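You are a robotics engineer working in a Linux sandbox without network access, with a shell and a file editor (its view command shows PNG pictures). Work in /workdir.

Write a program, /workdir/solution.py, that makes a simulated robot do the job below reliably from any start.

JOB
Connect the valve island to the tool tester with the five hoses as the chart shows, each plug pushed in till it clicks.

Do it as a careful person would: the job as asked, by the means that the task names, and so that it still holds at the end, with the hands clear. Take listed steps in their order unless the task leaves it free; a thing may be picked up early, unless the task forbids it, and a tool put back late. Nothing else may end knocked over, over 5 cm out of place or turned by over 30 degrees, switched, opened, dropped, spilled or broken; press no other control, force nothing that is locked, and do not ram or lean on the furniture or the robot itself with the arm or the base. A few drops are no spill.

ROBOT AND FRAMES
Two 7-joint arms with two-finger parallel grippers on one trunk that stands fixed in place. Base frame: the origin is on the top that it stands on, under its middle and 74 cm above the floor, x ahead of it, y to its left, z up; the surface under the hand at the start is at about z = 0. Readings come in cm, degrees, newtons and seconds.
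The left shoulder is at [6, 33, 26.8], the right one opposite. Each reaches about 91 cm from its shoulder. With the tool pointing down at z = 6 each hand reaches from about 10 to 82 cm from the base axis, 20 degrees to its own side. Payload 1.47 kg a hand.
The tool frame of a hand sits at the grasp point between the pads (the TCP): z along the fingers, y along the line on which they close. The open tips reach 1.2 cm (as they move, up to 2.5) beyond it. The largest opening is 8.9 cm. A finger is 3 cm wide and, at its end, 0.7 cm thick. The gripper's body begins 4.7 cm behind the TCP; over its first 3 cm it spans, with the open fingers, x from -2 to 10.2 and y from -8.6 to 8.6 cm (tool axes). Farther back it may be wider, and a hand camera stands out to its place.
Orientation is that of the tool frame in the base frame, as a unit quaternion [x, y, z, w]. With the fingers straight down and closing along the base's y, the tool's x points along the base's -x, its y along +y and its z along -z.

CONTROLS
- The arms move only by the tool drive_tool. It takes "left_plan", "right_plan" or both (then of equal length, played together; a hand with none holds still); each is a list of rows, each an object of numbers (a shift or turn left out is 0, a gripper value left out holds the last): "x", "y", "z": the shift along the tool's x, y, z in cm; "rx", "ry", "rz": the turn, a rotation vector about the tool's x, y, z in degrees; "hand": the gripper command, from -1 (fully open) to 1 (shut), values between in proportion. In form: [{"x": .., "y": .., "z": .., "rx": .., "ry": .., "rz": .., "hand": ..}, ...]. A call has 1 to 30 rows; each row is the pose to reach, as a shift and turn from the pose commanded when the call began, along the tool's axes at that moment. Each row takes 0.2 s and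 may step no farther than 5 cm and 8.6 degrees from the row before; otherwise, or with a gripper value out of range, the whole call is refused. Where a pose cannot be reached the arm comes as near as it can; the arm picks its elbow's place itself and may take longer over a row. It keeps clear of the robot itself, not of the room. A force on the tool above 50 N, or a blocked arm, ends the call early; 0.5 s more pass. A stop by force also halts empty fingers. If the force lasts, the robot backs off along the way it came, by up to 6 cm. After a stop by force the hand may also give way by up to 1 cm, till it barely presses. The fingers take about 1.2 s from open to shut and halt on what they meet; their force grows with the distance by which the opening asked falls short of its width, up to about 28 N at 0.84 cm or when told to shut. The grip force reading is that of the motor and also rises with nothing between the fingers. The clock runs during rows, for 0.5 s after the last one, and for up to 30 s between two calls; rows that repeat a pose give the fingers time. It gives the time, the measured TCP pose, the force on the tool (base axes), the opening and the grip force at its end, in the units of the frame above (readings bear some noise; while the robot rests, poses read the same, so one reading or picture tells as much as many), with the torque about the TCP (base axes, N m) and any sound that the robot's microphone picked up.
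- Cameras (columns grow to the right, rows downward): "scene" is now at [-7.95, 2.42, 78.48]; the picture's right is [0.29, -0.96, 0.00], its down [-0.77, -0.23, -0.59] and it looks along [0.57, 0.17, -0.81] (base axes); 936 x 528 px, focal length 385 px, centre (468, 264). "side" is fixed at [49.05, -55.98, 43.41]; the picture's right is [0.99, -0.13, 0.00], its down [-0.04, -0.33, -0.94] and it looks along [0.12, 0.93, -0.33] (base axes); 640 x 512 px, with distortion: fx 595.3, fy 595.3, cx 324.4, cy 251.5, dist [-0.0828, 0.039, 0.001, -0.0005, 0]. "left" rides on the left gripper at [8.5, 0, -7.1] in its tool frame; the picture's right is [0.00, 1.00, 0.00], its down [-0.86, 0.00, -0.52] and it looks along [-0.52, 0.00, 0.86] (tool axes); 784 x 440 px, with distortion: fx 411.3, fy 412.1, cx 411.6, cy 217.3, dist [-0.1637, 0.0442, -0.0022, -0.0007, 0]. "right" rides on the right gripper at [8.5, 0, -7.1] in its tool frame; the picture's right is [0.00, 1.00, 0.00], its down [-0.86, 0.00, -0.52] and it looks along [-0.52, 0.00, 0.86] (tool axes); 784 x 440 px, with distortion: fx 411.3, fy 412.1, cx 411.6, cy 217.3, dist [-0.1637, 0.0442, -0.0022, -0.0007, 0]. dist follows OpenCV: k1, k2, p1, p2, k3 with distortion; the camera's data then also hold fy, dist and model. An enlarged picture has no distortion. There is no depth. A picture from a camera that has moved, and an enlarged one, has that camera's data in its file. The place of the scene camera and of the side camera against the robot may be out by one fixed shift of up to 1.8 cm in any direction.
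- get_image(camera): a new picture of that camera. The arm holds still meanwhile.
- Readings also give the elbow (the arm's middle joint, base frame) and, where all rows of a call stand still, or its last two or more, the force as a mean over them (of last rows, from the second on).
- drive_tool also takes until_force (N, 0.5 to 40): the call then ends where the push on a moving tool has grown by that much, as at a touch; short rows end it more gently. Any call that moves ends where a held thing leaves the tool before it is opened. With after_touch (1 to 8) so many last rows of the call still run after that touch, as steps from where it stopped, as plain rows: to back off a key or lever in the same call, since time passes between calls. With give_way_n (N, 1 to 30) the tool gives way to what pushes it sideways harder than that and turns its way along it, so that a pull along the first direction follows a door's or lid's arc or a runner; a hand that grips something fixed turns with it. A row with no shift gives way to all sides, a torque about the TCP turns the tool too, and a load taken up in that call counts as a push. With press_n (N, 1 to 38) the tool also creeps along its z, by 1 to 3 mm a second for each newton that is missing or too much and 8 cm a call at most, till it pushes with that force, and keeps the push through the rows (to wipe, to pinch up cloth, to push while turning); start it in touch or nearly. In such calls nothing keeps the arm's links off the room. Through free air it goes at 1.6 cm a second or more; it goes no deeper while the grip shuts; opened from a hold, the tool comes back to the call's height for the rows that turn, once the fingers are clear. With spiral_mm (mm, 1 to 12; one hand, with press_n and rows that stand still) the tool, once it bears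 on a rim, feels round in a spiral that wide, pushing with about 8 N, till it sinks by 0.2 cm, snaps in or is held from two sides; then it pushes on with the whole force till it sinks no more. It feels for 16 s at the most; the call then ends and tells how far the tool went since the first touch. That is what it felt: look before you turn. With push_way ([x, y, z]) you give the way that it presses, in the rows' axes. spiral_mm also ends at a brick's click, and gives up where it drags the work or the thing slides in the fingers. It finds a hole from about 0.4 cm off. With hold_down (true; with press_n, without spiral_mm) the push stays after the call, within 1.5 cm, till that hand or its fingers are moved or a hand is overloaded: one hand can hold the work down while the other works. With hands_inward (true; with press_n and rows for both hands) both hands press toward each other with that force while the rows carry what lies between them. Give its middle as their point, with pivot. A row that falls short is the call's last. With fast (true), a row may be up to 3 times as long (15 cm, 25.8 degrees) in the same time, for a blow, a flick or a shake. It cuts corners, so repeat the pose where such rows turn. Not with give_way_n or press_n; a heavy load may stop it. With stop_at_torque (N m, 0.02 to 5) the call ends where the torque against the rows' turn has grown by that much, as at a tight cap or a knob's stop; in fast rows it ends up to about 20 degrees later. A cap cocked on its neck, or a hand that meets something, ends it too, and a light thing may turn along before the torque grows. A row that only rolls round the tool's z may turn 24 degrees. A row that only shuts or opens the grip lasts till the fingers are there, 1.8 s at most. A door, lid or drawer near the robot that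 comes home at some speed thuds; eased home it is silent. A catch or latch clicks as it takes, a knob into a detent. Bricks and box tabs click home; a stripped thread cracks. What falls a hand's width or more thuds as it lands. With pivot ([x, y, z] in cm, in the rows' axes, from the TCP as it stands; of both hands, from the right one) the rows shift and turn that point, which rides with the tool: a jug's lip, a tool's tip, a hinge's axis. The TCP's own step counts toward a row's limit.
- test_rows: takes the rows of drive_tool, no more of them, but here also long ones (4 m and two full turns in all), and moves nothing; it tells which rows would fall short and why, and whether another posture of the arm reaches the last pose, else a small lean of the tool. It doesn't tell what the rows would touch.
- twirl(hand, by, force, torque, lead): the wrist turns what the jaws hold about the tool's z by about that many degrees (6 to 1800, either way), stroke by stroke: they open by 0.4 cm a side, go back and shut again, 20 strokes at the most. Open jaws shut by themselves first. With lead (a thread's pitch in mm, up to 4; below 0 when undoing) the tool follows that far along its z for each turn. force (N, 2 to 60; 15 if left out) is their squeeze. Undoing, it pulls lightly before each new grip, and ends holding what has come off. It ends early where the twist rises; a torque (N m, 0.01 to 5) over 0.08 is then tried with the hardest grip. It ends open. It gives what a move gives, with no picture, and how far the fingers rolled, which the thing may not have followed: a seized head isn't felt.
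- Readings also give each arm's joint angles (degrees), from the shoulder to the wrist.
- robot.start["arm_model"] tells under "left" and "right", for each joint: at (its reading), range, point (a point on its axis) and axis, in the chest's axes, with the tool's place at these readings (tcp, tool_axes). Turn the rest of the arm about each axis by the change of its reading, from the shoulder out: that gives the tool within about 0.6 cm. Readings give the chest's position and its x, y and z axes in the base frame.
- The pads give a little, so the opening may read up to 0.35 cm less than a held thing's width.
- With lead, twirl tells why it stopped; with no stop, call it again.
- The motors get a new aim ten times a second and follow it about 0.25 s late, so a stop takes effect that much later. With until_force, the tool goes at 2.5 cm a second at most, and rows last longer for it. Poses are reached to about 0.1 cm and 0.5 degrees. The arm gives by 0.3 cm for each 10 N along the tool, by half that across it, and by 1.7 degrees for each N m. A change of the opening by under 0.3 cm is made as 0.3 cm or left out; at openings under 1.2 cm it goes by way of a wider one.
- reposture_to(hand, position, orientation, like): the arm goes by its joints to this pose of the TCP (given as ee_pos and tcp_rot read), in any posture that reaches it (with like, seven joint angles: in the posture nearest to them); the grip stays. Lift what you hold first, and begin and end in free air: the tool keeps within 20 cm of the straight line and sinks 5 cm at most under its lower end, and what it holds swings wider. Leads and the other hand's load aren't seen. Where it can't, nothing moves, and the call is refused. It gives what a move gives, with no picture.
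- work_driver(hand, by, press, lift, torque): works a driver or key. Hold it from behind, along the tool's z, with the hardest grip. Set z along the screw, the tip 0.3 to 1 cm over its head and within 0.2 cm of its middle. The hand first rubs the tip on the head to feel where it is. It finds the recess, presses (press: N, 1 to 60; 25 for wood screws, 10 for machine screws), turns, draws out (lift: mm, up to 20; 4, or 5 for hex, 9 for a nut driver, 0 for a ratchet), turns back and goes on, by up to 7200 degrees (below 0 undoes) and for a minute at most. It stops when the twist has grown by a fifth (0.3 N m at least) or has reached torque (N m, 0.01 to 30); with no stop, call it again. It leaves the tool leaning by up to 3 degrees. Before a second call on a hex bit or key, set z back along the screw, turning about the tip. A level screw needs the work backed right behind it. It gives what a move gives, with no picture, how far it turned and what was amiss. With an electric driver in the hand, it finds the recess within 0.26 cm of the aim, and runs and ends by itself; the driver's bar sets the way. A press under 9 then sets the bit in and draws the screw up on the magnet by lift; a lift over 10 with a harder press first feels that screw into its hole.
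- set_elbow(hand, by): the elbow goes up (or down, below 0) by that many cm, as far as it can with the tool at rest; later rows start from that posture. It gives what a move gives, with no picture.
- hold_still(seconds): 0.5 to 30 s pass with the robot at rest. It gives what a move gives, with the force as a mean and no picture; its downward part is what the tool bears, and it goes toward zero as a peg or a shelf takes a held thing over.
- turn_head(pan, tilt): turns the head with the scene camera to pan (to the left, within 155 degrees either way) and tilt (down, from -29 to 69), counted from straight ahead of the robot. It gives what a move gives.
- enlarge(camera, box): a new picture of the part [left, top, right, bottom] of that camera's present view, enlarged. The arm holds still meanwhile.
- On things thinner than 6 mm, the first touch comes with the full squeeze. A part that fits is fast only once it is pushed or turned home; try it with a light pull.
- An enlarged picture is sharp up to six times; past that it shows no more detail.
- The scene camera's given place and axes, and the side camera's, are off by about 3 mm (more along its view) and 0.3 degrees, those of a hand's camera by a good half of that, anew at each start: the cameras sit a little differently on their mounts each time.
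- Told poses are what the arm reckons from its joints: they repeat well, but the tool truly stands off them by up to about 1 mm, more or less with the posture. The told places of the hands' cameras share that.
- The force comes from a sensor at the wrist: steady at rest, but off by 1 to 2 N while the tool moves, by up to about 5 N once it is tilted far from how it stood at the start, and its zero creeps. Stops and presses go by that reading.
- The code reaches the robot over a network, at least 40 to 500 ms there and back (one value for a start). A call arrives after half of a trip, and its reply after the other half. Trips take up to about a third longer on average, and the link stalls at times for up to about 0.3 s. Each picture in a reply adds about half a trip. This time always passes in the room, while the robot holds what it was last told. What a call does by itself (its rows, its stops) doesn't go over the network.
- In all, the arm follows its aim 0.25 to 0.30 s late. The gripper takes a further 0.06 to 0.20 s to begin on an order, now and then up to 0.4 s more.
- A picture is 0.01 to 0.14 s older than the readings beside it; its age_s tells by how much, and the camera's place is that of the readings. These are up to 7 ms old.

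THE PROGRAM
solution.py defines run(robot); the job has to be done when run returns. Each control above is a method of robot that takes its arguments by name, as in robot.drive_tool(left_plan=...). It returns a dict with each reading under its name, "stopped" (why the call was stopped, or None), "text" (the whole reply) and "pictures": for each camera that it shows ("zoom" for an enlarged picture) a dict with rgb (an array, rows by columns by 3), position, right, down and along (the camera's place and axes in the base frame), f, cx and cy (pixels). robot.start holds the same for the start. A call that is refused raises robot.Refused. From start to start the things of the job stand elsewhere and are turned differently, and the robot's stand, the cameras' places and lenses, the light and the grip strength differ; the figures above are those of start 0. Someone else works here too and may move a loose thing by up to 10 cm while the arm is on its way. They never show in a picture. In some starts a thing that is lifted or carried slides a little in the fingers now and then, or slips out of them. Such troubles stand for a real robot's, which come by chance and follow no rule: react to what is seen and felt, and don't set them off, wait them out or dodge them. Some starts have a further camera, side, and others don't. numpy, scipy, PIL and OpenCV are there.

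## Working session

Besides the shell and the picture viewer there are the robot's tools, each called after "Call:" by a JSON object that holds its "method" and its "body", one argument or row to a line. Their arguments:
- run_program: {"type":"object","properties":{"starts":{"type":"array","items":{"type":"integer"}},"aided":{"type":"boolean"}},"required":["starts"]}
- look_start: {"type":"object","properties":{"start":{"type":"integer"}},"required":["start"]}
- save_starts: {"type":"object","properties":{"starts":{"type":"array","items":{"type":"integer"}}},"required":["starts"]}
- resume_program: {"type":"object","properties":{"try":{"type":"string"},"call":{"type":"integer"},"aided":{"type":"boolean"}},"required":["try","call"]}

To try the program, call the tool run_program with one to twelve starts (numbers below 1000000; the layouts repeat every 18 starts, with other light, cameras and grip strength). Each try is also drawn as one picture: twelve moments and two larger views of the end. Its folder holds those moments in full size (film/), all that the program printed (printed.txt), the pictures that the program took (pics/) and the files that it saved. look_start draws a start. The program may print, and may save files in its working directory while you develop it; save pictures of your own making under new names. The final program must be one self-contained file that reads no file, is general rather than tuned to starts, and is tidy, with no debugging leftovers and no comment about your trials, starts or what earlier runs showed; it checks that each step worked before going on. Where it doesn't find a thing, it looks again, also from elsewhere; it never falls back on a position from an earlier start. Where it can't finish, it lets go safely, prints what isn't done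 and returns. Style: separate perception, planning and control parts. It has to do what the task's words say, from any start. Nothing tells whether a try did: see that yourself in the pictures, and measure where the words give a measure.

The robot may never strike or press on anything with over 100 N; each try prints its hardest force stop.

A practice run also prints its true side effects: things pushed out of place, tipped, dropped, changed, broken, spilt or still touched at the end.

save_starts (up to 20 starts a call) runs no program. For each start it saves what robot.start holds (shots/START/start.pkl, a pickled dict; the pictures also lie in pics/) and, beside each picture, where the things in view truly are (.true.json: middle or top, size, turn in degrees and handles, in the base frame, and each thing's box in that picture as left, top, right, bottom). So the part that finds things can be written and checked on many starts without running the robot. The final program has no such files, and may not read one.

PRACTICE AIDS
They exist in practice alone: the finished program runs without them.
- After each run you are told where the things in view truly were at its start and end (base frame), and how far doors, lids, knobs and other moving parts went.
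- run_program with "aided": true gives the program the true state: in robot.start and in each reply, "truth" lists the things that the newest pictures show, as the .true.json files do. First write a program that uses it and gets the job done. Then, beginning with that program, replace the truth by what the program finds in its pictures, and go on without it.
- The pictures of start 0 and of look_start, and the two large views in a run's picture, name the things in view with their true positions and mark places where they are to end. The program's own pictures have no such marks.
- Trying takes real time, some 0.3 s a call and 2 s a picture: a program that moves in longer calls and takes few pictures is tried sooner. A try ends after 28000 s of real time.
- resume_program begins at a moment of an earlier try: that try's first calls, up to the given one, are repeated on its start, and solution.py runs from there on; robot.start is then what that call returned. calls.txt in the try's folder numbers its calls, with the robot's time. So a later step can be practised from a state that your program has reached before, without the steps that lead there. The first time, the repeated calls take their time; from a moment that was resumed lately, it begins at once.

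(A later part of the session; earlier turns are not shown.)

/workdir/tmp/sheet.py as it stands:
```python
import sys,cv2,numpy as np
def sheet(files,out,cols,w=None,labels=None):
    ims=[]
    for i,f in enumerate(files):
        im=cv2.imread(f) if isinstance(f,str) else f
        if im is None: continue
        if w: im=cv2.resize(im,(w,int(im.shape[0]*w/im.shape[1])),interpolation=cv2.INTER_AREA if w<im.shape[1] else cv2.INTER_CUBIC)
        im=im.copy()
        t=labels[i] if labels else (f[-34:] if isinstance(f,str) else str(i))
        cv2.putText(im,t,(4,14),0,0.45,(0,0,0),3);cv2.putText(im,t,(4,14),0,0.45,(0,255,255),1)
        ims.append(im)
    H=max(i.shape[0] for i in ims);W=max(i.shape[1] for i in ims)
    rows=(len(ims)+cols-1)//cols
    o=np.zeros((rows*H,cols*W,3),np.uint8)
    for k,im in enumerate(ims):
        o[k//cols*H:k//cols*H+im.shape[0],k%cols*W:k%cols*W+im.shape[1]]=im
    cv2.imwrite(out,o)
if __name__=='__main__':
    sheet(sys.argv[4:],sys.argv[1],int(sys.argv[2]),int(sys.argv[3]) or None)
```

Call:
{"method": "run_program", "body": {
  "starts": [8,4,2,13,10,16,21,23]
}}

```text
start 8: the program ran to its end; ended at 30 s after 27 calls; force stops 0; side effects: none; picture: runs/006_start8/film.png
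truly, at the start (base frame, cm): blue hose middle [58.4, 29.3, 0.4]; blue hose plug middle [42.3, 13.0, 0.7], turned -45.0 degrees; blue hose plug middle [74.6, 45.4, 0.7], turned -45.0 degrees; green hose middle [50.7, 36.8, 0.4]; green hose plug middle [33.8, 21.4, 0.7], turned 131.0 degrees; green hose plug middle [67.7, 52.0, 0.7], turned 132.0 degrees; red hose middle [52.9, 23.6, 0.6]; red hose plug middle [42.0, 3.7, 0.7], turned 141.0 degrees; red hose plug middle [57.8, 45.5, 0.8], turned 154.0 degrees; yellow hose middle [53.2, 29.9, 0.4]; yellow hose plug middle [37.6, 13.2, 0.7], turned -43.0 degrees; yellow hose plug middle [68.9, 46.4, 0.7], turned -44.0 degrees; black hose middle [65.8, 23.3, 0.4]; black hose plug middle [50.4, 6.4, 0.7], turned 136.0 degrees; black hose plug middle [80.6, 40.7, 0.7], turned 142.0 degrees; air line chart middle [30.7, 46.8, 16.8], turned 47.0 degrees
truly, at the end (base frame, cm): blue hose middle [58.4, 29.3, 0.4]; blue hose plug middle [42.3, 13.0, 0.7], turned -45.0 degrees; blue hose plug middle [74.6, 45.4, 0.7], turned -45.0 degrees; green hose middle [50.7, 36.8, 0.4]; green hose plug middle [33.8, 21.4, 0.7], turned 131.0 degrees; green hose plug middle [67.7, 52.0, 0.7], turned 132.0 degrees; red hose middle [52.9, 23.6, 0.6]; red hose plug middle [42.0, 3.7, 0.7], turned 141.0 degrees; red hose plug middle [57.8, 45.5, 0.8], turned 154.0 degrees; yellow hose middle [53.2, 29.9, 0.4]; yellow hose plug middle [37.6, 13.2, 0.7], turned -43.0 degrees; yellow hose plug middle [68.9, 46.4, 0.7], turned -44.0 degrees; black hose middle [65.8, 23.3, 0.4]; black hose plug middle [50.4, 6.4, 0.7], turned 136.0 degrees; black hose plug middle [80.6, 40.7, 0.7], turned 142.0 degrees; air line chart middle [30.8, 47.3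, 16.8], turned 46.0 degrees
park r 2.2 p [ 6.66 64.46 39.94] e [-18.57  44.73   1.26] sw -0 F [ 0.21  0.21 -0.2 ] T [ 0.01 -0.03 -0.01] w 8.88 0.1 []
move l 3.5 p [53.06 -3.96 46.02] e [-0.02 -0.02  0.02] sw 12 F [ 0.28 -0.42 -0.2 ] T [-0.06 -0.03  0.01] w 8.88 0.1 []
ik True [  94.13   26.61 -105.06   81.75   26.48  104.1   -50.7 ]
repost l 8.4 p [50.01 20.01 44.02] e [0.01 0.01 0.02] sw 38 F [ 0.14 -0.14 -0.1 ] T [-0.01 -0.01  0.02] w 8.88 0.1 []
move l 10.8 p [58.03 21.09 29.79] e [0.03 0.02 0.05] sw -106 F [1.34 2.19 0.6 ] T [ 0.17 -0.16  0.19] w 8.88 0.0 []
move l 13.8 p [58.07 21.   35.37] e [ 0.07 -0.02 -0.03] sw 14 F [ 0.   -1.13 -0.5 ] T [-0.16  0.02  0.  ] w 8.88 0.0 []
move l 16.2 p [49.95 16.04 17.25] e [-0.05 -0.02 -0.02] sw 34 F [0.85 1.56 0.3 ] T [ 0.18 -0.12  0.09] w 8.88 0.0 []
move l 18.1 p [50.01 10.01 14.16] e [ 0.01 -0.03  0.01] sw 19 F [0.28 0.42 0.7 ] T [ 0.04 -0.06  0.01] w 8.88 0.1 []
move l 20.1 p [61.98 14.06 14.12] e [-0.02  0.02 -0.03] sw 27 F [0.14 0.57 0.4 ] T [ 0.08 -0.02  0.01] w 8.88 0.0 []
elbow -8.8 l 21.5 p [62.   14.01 14.15] e [-0.   -0.03  0.  ] sw 59 F [ 0.35  0.35 -0.1 ] T [ 0.07 -0.07  0.03] w 8.88 0.1 []
move l 23.0 p [72.95 16.06 17.24] e [-0.05 -0.   -0.03] sw 66 F [1.2  1.34 0.5 ] T [ 0.15 -0.15  0.11] w 8.88 0.1 []
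move l 24.8 p [72.99 10.05 14.14] e [-0.01  0.   -0.01] sw 58 F [-0.14  0.28  0.3 ] T [0.04 0.02 0.01] w 8.88 0.0 []
move l 26.4 p [73.99 13.01  8.97] e [-0.01  0.01 -0.03] sw 55 F [-0.07  0.21  0.3 ] T [0.04 0.03 0.01] w 8.88 0.1 []
elbow -1.9 l 27.5 p [73.99 13.    9.01] e [-0.01 -0.    0.01] sw 63 F [-0.14  0.42  0.4 ] T [0.06 0.04 0.01] w 8.88 0.1 []
move l 29.6 p [79.99 11.53  7.01] e [-0.01  0.03  0.01] sw 64 F [0.49 0.35 0.3 ] T [ 0.04 -0.07  0.01] w 1.8 0.0 []

start 4: the program ran to its end; ended at 31 s after 27 calls; force stops 0; side effects: none; picture: runs/006_start4/film.png
truly, at the start (base frame, cm): blue hose middle [56.3, 27.0, 0.4]; blue hose plug middle [40.7, 10.3, 0.7], turned 137.0 degrees; blue hose plug middle [71.9, 43.6, 0.7], turned 137.0 degrees; green hose middle [42.9, 27.4, 0.4]; green hose plug middle [28.4, 9.7, 0.7], turned -40.0 degrees; green hose plug middle [57.6, 44.9, 0.7], turned 140.0 degrees; red hose middle [59.6, 17.9, 0.4]; red hose plug middle [42.9, 2.3, 0.7], turned 133.0 degrees; red hose plug middle [76.4, 33.4, 0.7], turned 133.0 degrees; yellow hose middle [56.0, 34.3, 0.4]; yellow hose plug middle [39.5, 18.6, 0.7], turned -47.0 degrees; yellow hose plug middle [72.7, 49.9, 0.7], turned -47.0 degrees; black hose middle [55.7, 19.3, 0.4]; black hose plug middle [39.0, 3.8, 0.7], turned -47.0 degrees; black hose plug middle [72.7, 34.6, 0.7], turned 132.0 degrees; air line chart middle [30.2, 50.3, 16.8], turned 54.0 degrees
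truly, at the end (base frame, cm): blue hose middle [56.3, 27.0, 0.4]; blue hose plug middle [40.7, 10.3, 0.7], turned 137.0 degrees; blue hose plug middle [71.9, 43.6, 0.7], turned 137.0 degrees; green hose middle [42.9, 27.4, 0.4]; green hose plug middle [28.4, 9.7, 0.7], turned -40.0 degrees; green hose plug middle [57.6, 44.9, 0.7], turned 140.0 degrees; red hose middle [59.6, 17.9, 0.4]; red hose plug middle [42.9, 2.3, 0.7], turned 133.0 degrees; red hose plug middle [76.4, 33.4, 0.7], turned 133.0 degrees; yellow hose middle [56.0, 34.3, 0.4]; yellow hose plug middle [39.5, 18.6, 0.7], turned -47.0 degrees; yellow hose plug middle [72.7, 49.9, 0.7], turned -47.0 degrees; black hose middle [55.7, 19.3, 0.4]; black hose plug middle [39.0, 3.8, 0.7], turned -47.0 degrees; black hose plug middle [72.7, 34.6, 0.7], turned 132.0 degrees; air line chart middle [30.2, 50.3, 16.8], turned 54.0 degrees
park r 3.0 p [ 8.51 64.81 40.03] e [-17.78  46.5    0.77] sw 1 F [ 0.28 -0.28  0.  ] T [-0.04 -0.03  0.  ] w 8.9 0.1 []
move l 4.5 p [52.79 -4.72 45.98] e [-0.04 -0.06 -0.02] sw 26 F [-0.21 -0.07  0.  ] T [-0.01  0.02  0.  ] w 8.9 0.0 []
ik True [  94.06   26.59 -104.99   81.71   26.47  104.09  -50.7 ]
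repost l 9.2 p [50.02 19.95 43.93] e [ 0.02 -0.05 -0.07] sw 37 F [ 0.07  0.07 -0.1 ] T [-0.   -0.01  0.01] w 8.9 0.1 []
move l 11.6 p [57.96 21.11 29.78] e [-0.04  0.05  0.04] sw -122 F [ 0.78  1.48 -0.7 ] T [ 0.22 -0.09  0.06] w 8.9 0.2 []
move l 14.6 p [58.   21.02 35.34] e [ 0.   -0.   -0.06] sw 14 F [ 0.28 -0.14  0.2 ] T [-0.01 -0.05  0.01] w 8.9 0.1 []
move l 17.2 p [50.06 16.02 17.28] e [ 0.06 -0.04  0.01] sw 33 F [ 0.42  0.71 -0.5 ] T [ 0.13 -0.06  0.01] w 8.9 0.1 []
move l 19.0 p [49.96 10.09 14.09] e [-0.04  0.05 -0.06] sw 20 F [ 0.21  0.21 -0.2 ] T [ 0.04 -0.04  0.01] w 8.9 0.1 []
move l 20.9 p [62.01 14.01 14.07] e [ 0.01 -0.03 -0.08] sw 26 F [ 0.07  0.21 -0.3 ] T [0.03 0.   0.  ] w 8.9 0.1 []
elbow -9.0 l 22.3 p [62.   14.01 14.12] e [-0.   -0.03 -0.03] sw 59 F [ 0.42  0.14 -0.4 ] T [ 0.03 -0.07  0.  ] w 8.9 0.0 []
move l 23.8 p [72.99 16.09 17.24] e [-0.01  0.03 -0.03] sw 66 F [ 0.14  0.85 -0.5 ] T [ 0.13 -0.01 -0.01] w 8.9 0.1 []
move l 25.6 p [72.95 10.08 14.13] e [-0.05  0.04 -0.02] sw 57 F [-0.28  0.42 -0.3 ] T [ 0.04  0.03 -0.02] w 8.9 0.0 []
move l 27.2 p [73.94 13.    8.97] e [-0.06  0.   -0.03] sw 56 F [ 0.07  0.07 -0.4 ] T [-0.   -0.01 -0.01] w 8.9 0.1 []
elbow -1.8 l 28.3 p [73.96 12.98  8.95] e [-0.04 -0.02 -0.05] sw 63 F [ 0.14 -0.   -0.2 ] T [-0.   -0.01 -0.01] w 8.9 0.1 []
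move l 30.4 p [79.97 11.46  7.03] e [-0.03 -0.04  0.03] sw 64 F [ 0.07  0.21 -0.3 ] T [ 0.04 -0.   -0.01] w 1.79 0.1 []

start 2: the program ran to its end; ended at 28 s after 27 calls; force stops 0; side effects: none; picture: runs/006_start2/film.png
truly, at the start (base frame, cm): blue hose middle [40.0, 24.6, 0.4]; blue hose plug middle [24.0, 8.3, 0.7], turned 135.0 degrees; blue hose plug middle [56.1, 40.8, 0.7], turned 135.0 degrees; green hose middle [42.2, 20.0, 0.4]; green hose plug middle [26.8, 3.1, 0.7], turned -43.0 degrees; green hose plug middle [57.7, 36.7, 0.7], turned 137.0 degrees; red hose middle [63.8, 17.6, 0.4]; red hose plug middle [47.7, 1.5, 0.7], turned 135.0 degrees; red hose plug middle [80.1, 33.7, 0.7], turned 135.0 degrees; yellow hose middle [51.6, 16.2, 0.6]; yellow hose plug middle [35.2, 0.4, 0.7], turned 132.0 degrees; yellow hose plug middle [66.1, 33.5, 0.7], turned 134.0 degrees; black hose middle [57.5, 20.5, 0.5]; black hose plug middle [43.2, 2.7, 0.7], turned -40.0 degrees; black hose plug middle [73.6, 36.7, 0.7], turned -49.0 degrees; air line chart middle [31.6, 49.0, 16.8], turned 45.0 degrees
truly, at the end (base frame, cm): blue hose middle [40.0, 24.6, 0.4]; blue hose plug middle [24.0, 8.3, 0.7], turned 135.0 degrees; blue hose plug middle [56.1, 40.8, 0.7], turned 135.0 degrees; green hose middle [42.2, 20.0, 0.4]; green hose plug middle [26.8, 3.1, 0.7], turned -43.0 degrees; green hose plug middle [57.7, 36.7, 0.7], turned 137.0 degrees; red hose middle [63.8, 17.6, 0.4]; red hose plug middle [47.7, 1.5, 0.7], turned 135.0 degrees; red hose plug middle [80.1, 33.7, 0.7], turned 135.0 degrees; yellow hose middle [51.6, 16.2, 0.6]; yellow hose plug middle [35.2, 0.4, 0.7], turned 132.0 degrees; yellow hose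 plug middle [66.1, 33.5, 0.7], turned 134.0 degrees; black hose middle [57.5, 20.5, 0.5]; black hose plug middle [43.2, 2.7, 0.7], turned -40.0 degrees; black hose plug middle [73.6, 36.7, 0.7], turned -49.0 degrees; air line chart middle [31.6, 49.0, 16.8], turned 45.0 degrees
park r 2.1 p [ 0.66 77.68 40.02] e [-33.97  46.99   4.75] sw 3 F [-0.92  0.64  0.3 ] T [ 0.05  0.11 -0.02] w 8.89 0.0 []
move l 3.7 p [54.77 -1.71 46.01] e [ 0.02 -0.05  0.01] sw 22 F [0.42 0.42 0.2 ] T [ 0.07 -0.06 -0.01] w 8.89 0.1 []
ik True [  94.08   26.57 -104.99   81.71   26.45  104.08  -50.69]
repost l 8.5 p [50.02 20.   44.05] e [ 0.02 -0.    0.05] sw 38 F [ 0.21  0.35 -0.1 ] T [ 0.06 -0.01  0.  ] w 8.89 0.0 []
move l 10.7 p [57.98 21.11 29.81] e [-0.02  0.05  0.07] sw 65 F [0.28 0.71 0.1 ] T [ 0.07 -0.04  0.04] w 8.89 0.1 []
move l 13.6 p [57.99 20.95 35.34] e [-0.01 -0.07 -0.06] sw 14 F [0.21 0.07 0.  ] T [ 0.01 -0.03 -0.01] w 8.89 0.0 []
move l 15.8 p [50.08 15.99 17.25] e [ 0.08 -0.07 -0.02] sw 34 F [ 0.14  0.14 -0.1 ] T [ 0.04 -0.02  0.  ] w 8.89 0.0 []
move l 17.3 p [50.01 10.01 14.12] e [ 0.01 -0.03 -0.03] sw 20 F [ 0.21 -0.07 -0.3 ] T [ 0.02 -0.02  0.01] w 8.89 0.1 []
move l 19.2 p [61.96 14.06 14.1 ] e [-0.04  0.01 -0.05] sw 27 F [0.07 0.78 0.3 ] T [ 0.1  -0.01  0.  ] w 8.89 0.0 []
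elbow -8.8 l 20.5 p [61.98 14.01 14.13] e [-0.02 -0.03 -0.02] sw 59 F [ 0.78  0.35 -0.3 ] T [ 0.06 -0.11  0.03] w 8.89 0.1 []
move l 21.9 p [72.99 16.04 17.26] e [-0.01 -0.02 -0.01] sw 66 F [ 0.07  0.78 -1.1 ] T [0.17 0.01 0.02] w 8.89 0.4 []
move l 23.5 p [73.   10.04 14.13] e [ 0.   -0.   -0.02] sw 58 F [ 0.99 -0.14  0.2 ] T [-0.01 -0.13  0.02] w 8.89 0.1 []
move l 24.9 p [74.04 12.99  9.02] e [ 0.04 -0.01  0.02] sw 56 F [ 0.21  0.35 -0.1 ] T [ 0.06 -0.03  0.  ] w 8.89 0.0 []
elbow -1.6 l 25.9 p [74.02 12.98  9.  ] e [ 0.02 -0.02  0.  ] sw 63 F [ 0.64  0.21 -0.2 ] T [ 0.04 -0.11  0.01] w 8.89 0.1 []
move l 27.9 p [80.01 11.48  7.02] e [ 0.01 -0.02  0.02] sw 64 F [ 0.14  0.71 -0.1 ] T [ 0.1  -0.03  0.01] w 1.76 0.0 []

start 13: the program ran to its end; ended at 31 s after 27 calls; force stops 0; side effects: none; picture: runs/006_start13/film.png
truly, at the start (base frame, cm): blue hose middle [47.5, 30.2, 0.5]; blue hose plug middle [38.8, 9.3, 0.7], turned -15.0 degrees; blue hose plug middle [60.3, 49.0, 0.7], turned -41.0 degrees; green hose middle [46.3, 26.6, 0.4]; green hose plug middle [30.0, 10.9, 0.7], turned 137.0 degrees; green hose plug middle [64.0, 40.9, 0.7], turned 130.0 degrees; red hose middle [63.6, 23.8, 0.4]; red hose plug middle [47.4, 7.8, 0.7], turned 134.0 degrees; red hose plug middle [80.0, 39.8, 0.7], turned 134.0 degrees; yellow hose middle [54.3, 26.7, 0.5]; yellow hose plug middle [34.9, 14.9, 1.2], turned 116.0 degrees; yellow hose plug middle [69.8, 42.9, 0.7], turned 146.0 degrees; black hose middle [61.2, 26.4, 0.4]; black hose plug middle [45.2, 10.2, 0.7], turned -46.0 degrees; black hose plug middle [77.5, 42.5, 0.7], turned 135.0 degrees; air line chart middle [33.6, 55.1, 16.8], turned 56.0 degrees
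truly, at the end (base frame, cm): blue hose middle [47.5, 30.2, 0.5]; blue hose plug middle [38.8, 9.3, 0.7], turned -15.0 degrees; blue hose plug middle [60.3, 49.0, 0.7], turned -41.0 degrees; green hose middle [46.3, 26.6, 0.4]; green hose plug middle [30.0, 10.9, 0.7], turned 137.0 degrees; green hose plug middle [64.0, 40.9, 0.7], turned 130.0 degrees; red hose middle [63.6, 23.8, 0.4]; red hose plug middle [47.4, 7.8, 0.7], turned 134.0 degrees; red hose plug middle [80.0, 39.8, 0.7], turned 134.0 degrees; yellow hose middle [54.3, 26.7, 0.5]; yellow hose plug middle [34.9, 14.9, 1.2], turned 116.0 degrees; yellow hose plug middle [69.8, 42.9, 0.7], turned 146.0 degrees; black hose middle [61.2, 26.4, 0.4]; black hose plug middle [45.2, 10.2, 0.7], turned -46.0 degrees; black hose plug middle [77.5, 42.5, 0.7], turned 135.0 degrees; air line chart middle [33.6, 55.1, 16.8], turned 56.0 degrees
park r 2.9 p [ 6.76 71.62 40.01] e [-25.03  48.75   8.91] sw 1 F [-0.07  0.35 -0.2 ] T [ 0.06  0.01 -0.01] w 8.88 0.0 []
move l 4.4 p [ 53.77 -32.24  46.01] e [-0.08  0.05  0.01] sw 19 F [ 0.14 -0.   -0.1 ] T [ 0.01 -0.02 -0.01] w 8.88 0.0 []
ik True [  93.96   26.55 -104.88   81.65   26.46  104.09  -50.67]
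repost l 9.1 p [49.94 20.06 44.01] e [-0.06  0.06  0.01] sw 38 F [0.49 0.07 0.  ] T [ 0.01 -0.07  0.  ] w 8.88 0.1 []
move l 11.5 p [57.98 21.13 29.73] e [-0.02  0.07 -0.01] sw -124 F [-1.13  0.57  0.6 ] T [-0.02  0.09 -0.11] w 8.88 0.1 []
move l 14.5 p [57.95 21.06 35.37] e [-0.05  0.04 -0.03] sw 15 F [ 0.07 -0.49  0.4 ] T [-0.07 -0.01 -0.01] w 8.88 0.1 []
move l 16.8 p [49.98 15.99 17.29] e [-0.02 -0.07  0.02] sw 33 F [0.28 0.42 0.9 ] T [-0.01 -0.04  0.02] w 8.88 0.1 []
move l 18.7 p [49.99  9.99 14.14] e [-0.01 -0.05 -0.01] sw 19 F [-0.14  0.28  0.3 ] T [ 0.04  0.01 -0.01] w 8.88 0.0 []
move l 20.6 p [61.96 14.06 14.12] e [-0.04  0.01 -0.03] sw 26 F [-0.28  0.    0.6 ] T [-0.02  0.04  0.  ] w 8.88 0.0 []
elbow -9.0 l 22.0 p [61.98 14.06 14.13] e [-0.02  0.01 -0.02] sw 59 F [-0.35  0.35  0.3 ] T [ 0.02  0.02 -0.01] w 8.88 0.1 []
move l 23.5 p [72.95 16.1  17.29] e [-0.05  0.04  0.02] sw 66 F [-0.14  0.42  1.  ] T [-0.03  0.01 -0.02] w 8.88 0.0 []
move l 25.2 p [72.99 10.13 14.15] e [-0.01  0.08  0.  ] sw 57 F [-0.    0.28  0.2 ] T [0.03 0.   0.  ] w 8.88 0.1 []
move l 26.8 p [74.04 12.99  8.97] e [ 0.04 -0.01 -0.03] sw 55 F [ 0.28 -0.28  0.5 ] T [-0.05 -0.04  0.  ] w 8.88 0.1 []
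elbow -1.9 l 27.9 p [74.05 13.    9.02] e [ 0.05 -0.    0.02] sw 63 F [0.21 0.07 0.4 ] T [ 0.01 -0.03  0.  ] w 8.88 0.0 []
move l 30.0 p [80.07 11.44  6.98] e [ 0.07 -0.06 -0.02] sw 64 F [ 0.14 -0.14  0.3 ] T [-0.03 -0.01  0.  ] w 1.76 0.0 []

start 10: the program ran to its end; ended at 38 s after 27 calls; force stops 0; side effects: none; picture: runs/006_start10/film.png
truly, at the start (base frame, cm): blue hose middle [53.3, 23.1, 0.4]; blue hose plug middle [37.4, 6.9, 0.7], turned 139.0 degrees; blue hose plug middle [69.5, 39.0, 0.7], turned 140.0 degrees; green hose middle [50.8, 34.6, 0.4]; green hose plug middle [33.5, 19.7, 0.7], turned -49.0 degrees; green hose plug middle [68.1, 49.4, 0.7], turned 131.0 degrees; red hose middle [67.8, 22.2, 0.4]; red hose plug middle [51.5, 6.2, 0.7], turned 134.0 degrees; red hose plug middle [84.2, 38.1, 0.7], turned 134.0 degrees; yellow hose middle [53.2, 22.9, 0.6]; yellow hose plug middle [42.0, 3.0, 0.7], turned 148.0 degrees; yellow hose plug middle [64.4, 42.9, 0.7], turned 149.0 degrees; black hose middle [62.0, 26.0, 0.4]; black hose plug middle [45.0, 10.8, 0.8], turned 155.0 degrees; black hose plug middle [76.4, 43.5, 0.7], turned 145.0 degrees; air line chart middle [33.4, 50.7, 16.8], turned 41.0 degrees
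truly, at the end (base frame, cm): blue hose middle [53.3, 23.1, 0.4]; blue hose plug middle [37.4, 6.9, 0.7], turned 139.0 degrees; blue hose plug middle [69.5, 39.0, 0.7], turned 140.0 degrees; green hose middle [50.8, 34.6, 0.4]; green hose plug middle [33.5, 19.7, 0.7], turned -49.0 degrees; green hose plug middle [68.1, 49.4, 0.7], turned 131.0 degrees; red hose middle [67.8, 22.2, 0.4]; red hose plug middle [51.5, 6.2, 0.7], turned 134.0 degrees; red hose plug middle [84.2, 38.1, 0.7], turned 134.0 degrees; yellow hose middle [53.2, 22.9, 0.6]; yellow hose plug middle [42.0, 3.0, 0.7], turned 148.0 degrees; yellow hose plug middle [64.4, 42.9, 0.7], turned 149.0 degrees; black hose middle [62.0, 26.0, 0.4]; black hose plug middle [45.0, 10.8, 0.8], turned 155.0 degrees; black hose plug middle [76.4, 43.5, 0.7], turned 145.0 degrees; air line chart middle [33.4, 50.7, 16.8], turned 41.0 degrees
park r 2.2 p [-0.79 76.99 40.04] e [-34.27  45.11   3.45] sw 4 F [ 0.35  0.21 -0.4 ] T [ 0.03 -0.04  0.01] w 8.88 0.0 []
move l 3.7 p [53.82 -5.28 46.01] e [-0.01 -0.13  0.01] sw 24 F [ 0.07 -0.07 -0.4 ] T [-0.01 -0.03  0.  ] w 8.88 0.1 []
ik True [  94.14   26.6  -105.04   81.75   26.47  104.08  -50.69]
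repost l 8.9 p [49.99 19.98 43.98] e [-0.01 -0.02 -0.02] sw 38 F [ 0.21 -0.07  0.1 ] T [-0.01 -0.03  0.01] w 8.88 0.1 []
move l 12.3 p [57.99 21.04 29.72] e [-0.01 -0.03 -0.02] sw -120 F [-0.35  0.64  0.  ] T [ 0.04  0.04 -0.06] w 8.88 0.0 []
move l 16.8 p [57.98 21.09 35.49] e [-0.02  0.07  0.09] sw 14 F [ 0.57 -0.    0.1 ] T [ 0.   -0.08  0.  ] w 8.88 0.0 []
move l 19.6 p [50.01 16.   17.35] e [ 0.01 -0.06  0.08] sw 34 F [-0.14  0.14  0.2 ] T [ 0.    0.03 -0.02] w 8.88 0.1 []
move l 22.1 p [49.96 10.06 14.2 ] e [-0.04  0.02  0.05] sw 20 F [ 0.14 -0.    0.  ] T [ 0.01 -0.02  0.01] w 8.88 0.0 []
move l 24.7 p [61.97 14.06 14.21] e [-0.03  0.01  0.06] sw 27 F [0.49 0.07 0.4 ] T [-0.01 -0.05  0.03] w 8.88 0.1 []
elbow -8.9 l 26.3 p [61.96 14.09 14.21] e [-0.04  0.05  0.06] sw 59 F [ 0.   0.  -0.1] T [0.01 0.01 0.01] w 8.88 0.1 []
move l 28.0 p [72.9  16.18 17.27] e [-0.1   0.12 -0.  ] sw 65 F [-0.49  0.49  0.1 ] T [ 0.04  0.06 -0.04] w 8.88 0.1 []
move l 30.5 p [72.93 10.17 14.19] e [-0.07  0.12  0.04] sw 58 F [-0.28  0.85  0.2 ] T [0.08 0.06 0.  ] w 8.88 0.1 []
move l 32.5 p [73.98 13.04  9.  ] e [-0.02  0.04  0.  ] sw 56 F [0.14 0.42 0.1 ] T [ 0.05 -0.02  0.02] w 8.88 0.1 []
elbow -1.7 l 33.8 p [73.97 13.03  9.06] e [-0.03  0.03  0.06] sw 63 F [ 0.28 -0.14  0.2 ] T [-0.03 -0.04  0.02] w 8.88 0.1 []
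move l 36.2 p [79.95 11.49  7.05] e [-0.05 -0.01  0.05] sw 64 F [-0.07  0.07  0.2 ] T [0.   0.01 0.01] w 1.72 0.0 []

start 16: the program ran to its end; ended at 29 s after 27 calls; force stops 0; side effects: none; picture: runs/006_start16/film.png
truly, at the start (base frame, cm): blue hose middle [51.9, 31.9, 0.4]; blue hose plug middle [38.0, 13.8, 0.7], turned -39.0 degrees; blue hose plug middle [63.5, 51.4, 0.7], turned -27.0 degrees; green hose middle [53.3, 38.5, 0.7]; green hose plug middle [34.4, 25.5, 0.7], turned 125.0 degrees; green hose plug middle [71.9, 51.9, 0.8], turned 120.0 degrees; red hose middle [61.6, 17.8, 0.4]; red hose plug middle [44.8, 2.3, 0.7], turned 132.0 degrees; red hose plug middle [78.6, 33.1, 0.7], turned 132.0 degrees; yellow hose middle [63.2, 35.4, 0.4]; yellow hose plug middle [46.3, 20.0, 0.7], turned -48.0 degrees; yellow hose plug middle [80.2, 50.7, 0.7], turned -48.0 degrees; black hose middle [58.3, 23.1, 0.4]; black hose plug middle [43.0, 6.1, 0.7], turned -42.0 degrees; black hose plug middle [73.6, 40.0, 0.7], turned 138.0 degrees; air line chart middle [27.0, 57.0, 16.8], turned 30.0 degrees
truly, at the end (base frame, cm): blue hose middle [51.9, 31.9, 0.4]; blue hose plug middle [38.0, 13.8, 0.7], turned -39.0 degrees; blue hose plug middle [63.5, 51.4, 0.7], turned -27.0 degrees; green hose middle [53.3, 38.5, 0.7]; green hose plug middle [34.4, 25.5, 0.7], turned 125.0 degrees; green hose plug middle [71.9, 51.9, 0.8], turned 120.0 degrees; red hose middle [61.6, 17.8, 0.4]; red hose plug middle [44.8, 2.3, 0.7], turned 132.0 degrees; red hose plug middle [78.6, 33.1, 0.7], turned 132.0 degrees; yellow hose middle [63.2, 35.4, 0.4]; yellow hose plug middle [46.3, 20.0, 0.7], turned -48.0 degrees; yellow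 hose plug middle [80.2, 50.7, 0.7], turned -48.0 degrees; black hose middle [58.3, 23.1, 0.4]; black hose plug middle [43.0, 6.1, 0.7], turned -42.0 degrees; black hose plug middle [73.6, 40.0, 0.7], turned 138.0 degrees; air line chart middle [27.0, 57.0, 16.8], turned 30.0 degrees
park r 2.1 p [ 3.46 70.97 40.  ] e [-26.34  45.6   10.17] sw -1 F [ 0.07  0.07 -0.2 ] T [ 0.02 -0.02 -0.01] w 8.89 0.0 []
move l 3.9 p [63.99 -9.17 46.05] e [-0.01 -0.03  0.05] sw 11 F [ 0.14  0.57 -0.3 ] T [ 0.08 -0.    0.  ] w 8.89 0.0 []
ik True [  94.08   26.6  -105.01   81.73   26.48  104.09  -50.69]
repost l 8.6 p [50.01 20.05 43.97] e [ 0.01  0.05 -0.03] sw 38 F [ 0.    0.42 -0.1 ] T [ 0.07 -0.   -0.01] w 8.89 0.1 []
move l 10.8 p [57.98 21.09 29.77] e [-0.02  0.02  0.03] sw 56 F [-0.35  0.07 -0.3 ] T [ 0.04  0.04 -0.03] w 8.89 0.0 []
move l 13.6 p [57.93 21.05 35.37] e [-0.07  0.02 -0.03] sw 14 F [-0.07  0.78 -0.5 ] T [ 0.08 -0.    0.  ] w 8.89 0.0 []
move l 15.8 p [50.07 15.99 17.28] e [ 0.07 -0.07  0.01] sw 34 F [-0.14  0.   -0.4 ] T [ 0.02  0.04 -0.03] w 8.89 0.0 []
move l 17.3 p [49.98 10.03 14.12] e [-0.02 -0.02 -0.03] sw 19 F [-0.42  0.14 -0.1 ] T [ 0.03  0.07 -0.02] w 8.89 0.1 []
move l 19.1 p [62.06 13.97 14.15] e [ 0.06 -0.07  0.  ] sw 27 F [0.42 0.   0.  ] T [ 0.02 -0.02  0.  ] w 8.89 0.0 []
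elbow -8.8 l 20.5 p [61.99 14.05 14.16] e [-0.01  0.01  0.01] sw 59 F [-0.07  0.49 -0.5 ] T [0.09 0.02 0.  ] w 8.89 0.0 []
move l 22.0 p [72.97 16.08 17.28] e [-0.03  0.02  0.01] sw 65 F [ 0.07  0.64 -0.7 ] T [ 0.13  0.01 -0.02] w 8.89 0.0 []
move l 23.5 p [72.97 10.08 14.18] e [-0.03  0.03  0.03] sw 58 F [-0.21  0.35 -0.8 ] T [0.09 0.04 0.  ] w 8.89 0.1 []
move l 24.9 p [73.96 12.95  8.96] e [-0.04 -0.05 -0.04] sw 56 F [ 0.42  0.14 -0.3 ] T [ 0.04 -0.05  0.  ] w 8.89 0.1 []
elbow -1.6 l 26.0 p [73.95 12.98  9.01] e [-0.05 -0.02  0.01] sw 63 F [ 0.    0.42 -0.3 ] T [0.07 0.01 0.01] w 8.89 0.0 []
move l 28.1 p [79.99 11.43  6.94] e [-0.01 -0.07 -0.06] sw 64 F [-0.42  0.71 -0.2 ] T [ 0.11  0.06 -0.02] w 1.8 0.0 []

start 21: the program ran to its end; ended at 38 s after 27 calls; force stops 0; side effects: none; picture: runs/006_start21/film.png
truly, at the start (base frame, cm): blue hose middle [59.3, 29.1, 0.4]; blue hose plug middle [43.2, 12.8, 0.7], turned 135.0 degrees; blue hose plug middle [75.4, 45.2, 0.7], turned 135.0 degrees; green hose middle [52.8, 38.2, 0.5]; green hose plug middle [38.0, 21.0, 0.8], turned 166.0 degrees; green hose plug middle [69.6, 53.5, 0.7], turned 131.0 degrees; red hose middle [59.4, 16.5, 0.4]; red hose plug middle [43.0, 0.5, 0.7], turned 133.0 degrees; red hose plug middle [75.7, 32.5, 0.7], turned 135.0 degrees; yellow hose middle [41.9, 29.0, 0.5]; yellow hose plug middle [24.8, 13.8, 0.7], turned -51.0 degrees; yellow hose plug middle [57.3, 45.8, 0.8], turned -15.0 degrees; black hose middle [62.3, 23.5, 0.4]; black hose plug middle [47.2, 6.3, 0.7], turned 140.0 degrees; black hose plug middle [77.6, 40.4, 0.7], turned 139.0 degrees; air line chart middle [35.1, 58.2, 16.8], turned 41.0 degrees
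truly, at the end (base frame, cm): blue hose middle [59.3, 29.1, 0.4]; blue hose plug middle [43.2, 12.8, 0.7], turned 135.0 degrees; blue hose plug middle [75.4, 45.2, 0.7], turned 135.0 degrees; green hose middle [52.8, 38.2, 0.5]; green hose plug middle [38.0, 21.0, 0.8], turned 166.0 degrees; green hose plug middle [69.6, 53.5, 0.7], turned 131.0 degrees; red hose middle [59.4, 16.5, 0.4]; red hose plug middle [43.0, 0.5, 0.7], turned 133.0 degrees; red hose plug middle [75.7, 32.5, 0.7], turned 135.0 degrees; yellow hose middle [41.9, 29.0, 0.5]; yellow hose plug middle [24.8, 13.8, 0.7], turned -51.0 degrees; yellow hose plug middle [57.3, 45.8, 0.8], turned -15.0 degrees; black hose middle [62.3, 23.5, 0.4]; black hose plug middle [47.2, 6.3, 0.7], turned 140.0 degrees; black hose plug middle [77.6, 40.4, 0.7], turned 139.0 degrees; air line chart middle [35.1, 58.2, 16.8], turned 41.0 degrees
park r 2.2 p [ 6.31 78.89 40.09] e [-31.86  52.72   9.87] sw 2 F [-0.14 -0.28  0.  ] T [-0.04  0.    0.  ] w 8.89 0.0 []
move l 3.8 p [56.26 -8.73 45.99] e [-0.05 -0.04 -0.01] sw 20 F [-0.07  0.07  0.2 ] T [ 0.01  0.02 -0.01] w 8.89 0.1 []
ik True [  93.98   26.61 -104.92   81.66   26.49  104.11  -50.69]
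repost l 8.6 p [50.   20.06 43.98] e [-0.    0.06 -0.02] sw 38 F [-0.07 -0.49 -0.2 ] T [-0.07  0.    0.  ] w 8.89 0.0 []
move l 11.5 p [58.   21.04 29.79] e [-0.   -0.02  0.05] sw 45 F [ 0.35  1.63 -1.5 ] T [ 0.32 -0.04  0.04] w 8.89 0.1 []
move l 15.3 p [57.97 21.04 35.33] e [-0.03  0.02 -0.07] sw 15 F [-0.99 -0.42  0.3 ] T [-0.06  0.13  0.02] w 8.89 0.0 []
move l 18.2 p [50.02 15.99 17.26] e [ 0.02 -0.07 -0.01] sw 34 F [ 1.2   0.78 -1.  ] T [ 0.18 -0.14  0.08] w 8.89 0.0 []
move l 21.1 p [50.01 10.03 14.09] e [ 0.01 -0.01 -0.06] sw 20 F [ 0.49  0.78 -0.8 ] T [ 0.13 -0.07  0.01] w 8.89 0.1 []
move l 23.6 p [61.96 14.09 14.06] e [-0.04  0.05 -0.09] sw 27 F [ 0.21  0.64 -0.8 ] T [ 0.1  -0.04  0.01] w 8.89 0.1 []
elbow -8.9 l 25.3 p [62.   14.01 14.16] e [-0.   -0.03  0.01] sw 59 F [ 0.28  0.14 -0.4 ] T [ 0.02 -0.05  0.01] w 8.89 0.0 []
move l 27.2 p [73.04 16.04 17.21] e [ 0.04 -0.02 -0.06] sw 65 F [ 1.06  0.78 -1.3 ] T [ 0.17 -0.14  0.08] w 8.89 0.0 []
move l 29.9 p [72.97 10.1  14.14] e [-0.03  0.06 -0.01] sw 58 F [ 0.35  0.35 -0.5 ] T [ 0.06 -0.05  0.02] w 8.89 0.0 []
move l 31.9 p [74.03 12.96  8.94] e [ 0.03 -0.04 -0.06] sw 56 F [-0.21 -0.07  0.1 ] T [-0.02  0.02  0.  ] w 8.89 0.1 []
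elbow -1.6 l 33.3 p [74.01 12.98  8.97] e [ 0.01 -0.02 -0.03] sw 63 F [ 0.35 -0.07 -0.2 ] T [-0.02 -0.05  0.  ] w 8.89 0.1 []
move l 35.6 p [79.97 11.51  6.97] e [-0.03  0.01 -0.03] sw 63 F [0.42 0.   0.1 ] T [-0.01 -0.06  0.01] w 1.8 0.1 []

start 23: the program ran to its end; ended at 33 s after 27 calls; force stops 0; side effects: none; picture: runs/006_start23/film.png
truly, at the start (base frame, cm): blue hose middle [48.3, 28.4, 0.6]; blue hose plug middle [37.9, 8.0, 0.7], turned 151.0 degrees; blue hose plug middle [59.3, 48.5, 0.7], turned 147.0 degrees; green hose middle [52.4, 35.4, 0.4]; green hose plug middle [37.4, 18.4, 0.7], turned 142.0 degrees; green hose plug middle [68.5, 51.5, 0.7], turned 136.0 degrees; red hose middle [62.2, 20.6, 0.4]; red hose plug middle [47.1, 3.4, 0.7], turned 138.0 degrees; red hose plug middle [77.4, 37.6, 0.7], turned 138.0 degrees; yellow hose middle [54.9, 32.7, 0.5]; yellow hose plug middle [38.5, 16.8, 0.8], turned 155.0 degrees; yellow hose plug middle [70.8, 49.1, 0.7], turned 138.0 degrees; black hose middle [60.0, 26.1, 0.4]; black hose plug middle [44.6, 9.2, 0.7], turned -43.0 degrees; black hose plug middle [75.5, 42.8, 0.7], turned 137.0 degrees; air line chart middle [31.2, 54.9, 16.8], turned 63.0 degrees
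truly, at the end (base frame, cm): blue hose middle [48.3, 28.4, 0.6]; blue hose plug middle [37.9, 8.0, 0.7], turned 151.0 degrees; blue hose plug middle [59.3, 48.5, 0.7], turned 147.0 degrees; green hose middle [52.4, 35.4, 0.4]; green hose plug middle [37.4, 18.4, 0.7], turned 142.0 degrees; green hose plug middle [68.5, 51.5, 0.7], turned 136.0 degrees; red hose middle [62.2, 20.6, 0.4]; red hose plug middle [47.1, 3.4, 0.7], turned 138.0 degrees; red hose plug middle [77.4, 37.6, 0.7], turned 138.0 degrees; yellow hose middle [54.9, 32.7, 0.5]; yellow hose plug middle [38.5, 16.8, 0.8], turned 155.0 degrees; yellow hose plug middle [70.8, 49.1, 0.7], turned 138.0 degrees; black hose middle [60.0, 26.1, 0.4]; black hose plug middle [44.6, 9.2, 0.7], turned -43.0 degrees; black hose plug middle [75.5, 42.8, 0.7], turned 137.0 degrees; air line chart middle [31.2, 54.9, 16.8], turned 63.0 degrees
park r 2.1 p [ 1.24 70.31 40.03] e [-26.98  43.21   1.3 ] sw -1 F [-0.07  0.21  0.6 ] T [ 0.04 -0.    0.  ] w 8.89 0.0 []
move l 4.1 p [63.42 -9.02 46.01] e [-0.04 -0.06  0.01] sw 13 F [ 0.28 -0.14  0.3 ] T [-0.01 -0.04  0.  ] w 8.89 0.0 []
ik True [  94.06   26.57 -104.96   81.7    26.46  104.09  -50.67]
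repost l 8.9 p [49.98 20.05 43.97] e [-0.02  0.05 -0.03] sw 38 F [0.42 0.   0.1 ] T [ 0.01 -0.06  0.  ] w 8.89 0.0 []
move l 11.6 p [58.06 21.01 29.66] e [ 0.06 -0.05 -0.08] sw 144 F [ 1.13  2.12 -0.8 ] T [ 0.29 -0.12  0.12] w 8.89 0.0 []
move l 14.9 p [57.97 21.04 35.32] e [-0.03  0.02 -0.08] sw 14 F [ 0.28 -0.28  0.1 ] T [-0.04 -0.03  0.  ] w 8.89 0.0 []
move l 17.6 p [49.97 16.03 17.19] e [-0.03 -0.03 -0.08] sw 34 F [ 0.28  0.71 -0.9 ] T [ 0.16 -0.06  0.03] w 8.89 0.1 []
move l 19.7 p [49.96 10.02 14.12] e [-0.04 -0.02 -0.03] sw 19 F [ 0.    0.71 -0.4 ] T [ 0.13 -0.01  0.  ] w 8.89 0.0 []
move l 21.8 p [61.97 14.03 14.04] e [-0.03 -0.01 -0.11] sw 27 F [-0.07  0.64 -0.2 ] T [0.1  0.01 0.  ] w 8.89 0.0 []
elbow -8.9 l 23.3 p [61.97 14.04 14.16] e [-0.03 -0.    0.01] sw 59 F [ 0.35  0.49 -0.4 ] T [ 0.09 -0.06  0.01] w 8.89 0.0 []
move l 24.9 p [72.97 16.03 17.21] e [-0.03 -0.03 -0.06] sw 66 F [-0.07  1.48 -0.7 ] T [ 0.22 -0.01  0.  ] w 8.89 0.0 []
move l 27.0 p [72.97 10.11 14.17] e [-0.03  0.07  0.02] sw 57 F [ 0.14  0.57 -0.7 ] T [ 0.11 -0.04  0.  ] w 8.89 0.1 []
move l 28.7 p [74.01 12.99  8.99] e [ 0.01 -0.01 -0.01] sw 56 F [ 0.42 -0.14 -0.4 ] T [ 0.   -0.07  0.02] w 8.89 0.1 []
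elbow -1.9 l 29.9 p [74.   12.99  9.03] e [-0.   -0.01  0.03] sw 63 F [0.21 0.21 0.  ] T [ 0.03 -0.04  0.01] w 8.89 0.1 []
move l 32.1 p [79.96 11.53  6.98] e [-0.04  0.03 -0.02] sw 64 F [0.07 0.21 0.2 ] T [ 0.03 -0.01  0.01] w 1.73 0.1 []
```

```bash
cd /workdir; ls runs; cat runs/*_start8/printed.txt | cut -c1-400
```

```text
002_start0
003_start0
004_start0
005_start0
006_start10
006_start13
006_start16
006_start2
006_start21
006_start23
006_start4
006_start8
park r 2.2 p [ 6.66 64.46 39.94] e [-18.57  44.73   1.26] sw -0 F [ 0.21  0.21 -0.2 ] T [ 0.01 -0.03 -0.01] w 8.88 0.1 []
move l 3.5 p [53.06 -3.96 46.02] e [-0.02 -0.02  0.02] sw 12 F [ 0.28 -0.42 -0.2 ] T [-0.06 -0.03  0.01] w 8.88 0.1 []
ik True [  94.13   26.61 -105.06   81.75   26.48  104.1   -50.7 ]
repost l 8.4 p [50.01 20.01 44.02] e [0.01 0.01 0.02] sw 38 F [ 0.14 -0.14 -0.1 ] T [-0.01 -0.01  0.02] w 8.88 0.1 []
move l 10.8 p [58.03 21.09 29.79] e [0.03 0.02 0.05] sw -106 F [1.34 2.19 0.6 ] T [ 0.17 -0.16  0.19] w 8.88 0.0 []
move l 13.8 p [58.07 21.   35.37] e [ 0.07 -0.02 -0.03] sw 14 F [ 0.   -1.13 -0.5 ] T [-0.16  0.02  0.  ] w 8.88 0.0 []
move l 16.2 p [49.95 16.04 17.25] e [-0.05 -0.02 -0.02] sw 34 F [0.85 1.56 0.3 ] T [ 0.18 -0.12  0.09] w 8.88 0.0 []
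move l 18.1 p [50.01 10.01 14.16] e [ 0.01 -0.03  0.01] sw 19 F [0.28 0.42 0.7 ] T [ 0.04 -0.06  0.01] w 8.88 0.1 []
move l 20.1 p [61.98 14.06 14.12] e [-0.02  0.02 -0.03] sw 27 F [0.14 0.57 0.4 ] T [ 0.08 -0.02  0.01] w 8.88 0.0 []
elbow -8.8 l 21.5 p [62.   14.01 14.15] e [-0.   -0.03  0.  ] sw 59 F [ 0.35  0.35 -0.1 ] T [ 0.07 -0.07  0.03] w 8.88 0.1 []
move l 23.0 p [72.95 16.06 17.24] e [-0.05 -0.   -0.03] sw 66 F [1.2  1.34 0.5 ] T [ 0.15 -0.15  0.11] w 8.88 0.1 []
move l 24.8 p [72.99 10.05 14.14] e [-0.01  0.   -0.01] sw 58 F [-0.14  0.28  0.3 ] T [0.04 0.02 0.01] w 8.88 0.0 []
move l 26.4 p [73.99 13.01  8.97] e [-0.01  0.01 -0.03] sw 55 F [-0.07  0.21  0.3 ] T [0.04 0.03 0.01] w 8.88 0.1 []
elbow -1.9 l 27.5 p [73.99 13.    9.01] e [-0.01 -0.    0.01] sw 63 F [-0.14  0.42  0.4 ] T [0.06 0.04 0.01] w 8.88 0.1 []
move l 29.6 p [79.99 11.53  7.01] e [-0.01  0.03  0.01] sw 64 F [0.49 0.35 0.3 ] T [ 0.04 -0.07  0.01] w 1.8 0.0 []
```

```bash
cd /workdir; python3 tmp/sheet.py tmp/a.jpg 3 640 $(ls runs/006_start8/pics/*.png | grep -v /000)
```

```text
(no output)
```

View /workdir/tmp/a.jpg

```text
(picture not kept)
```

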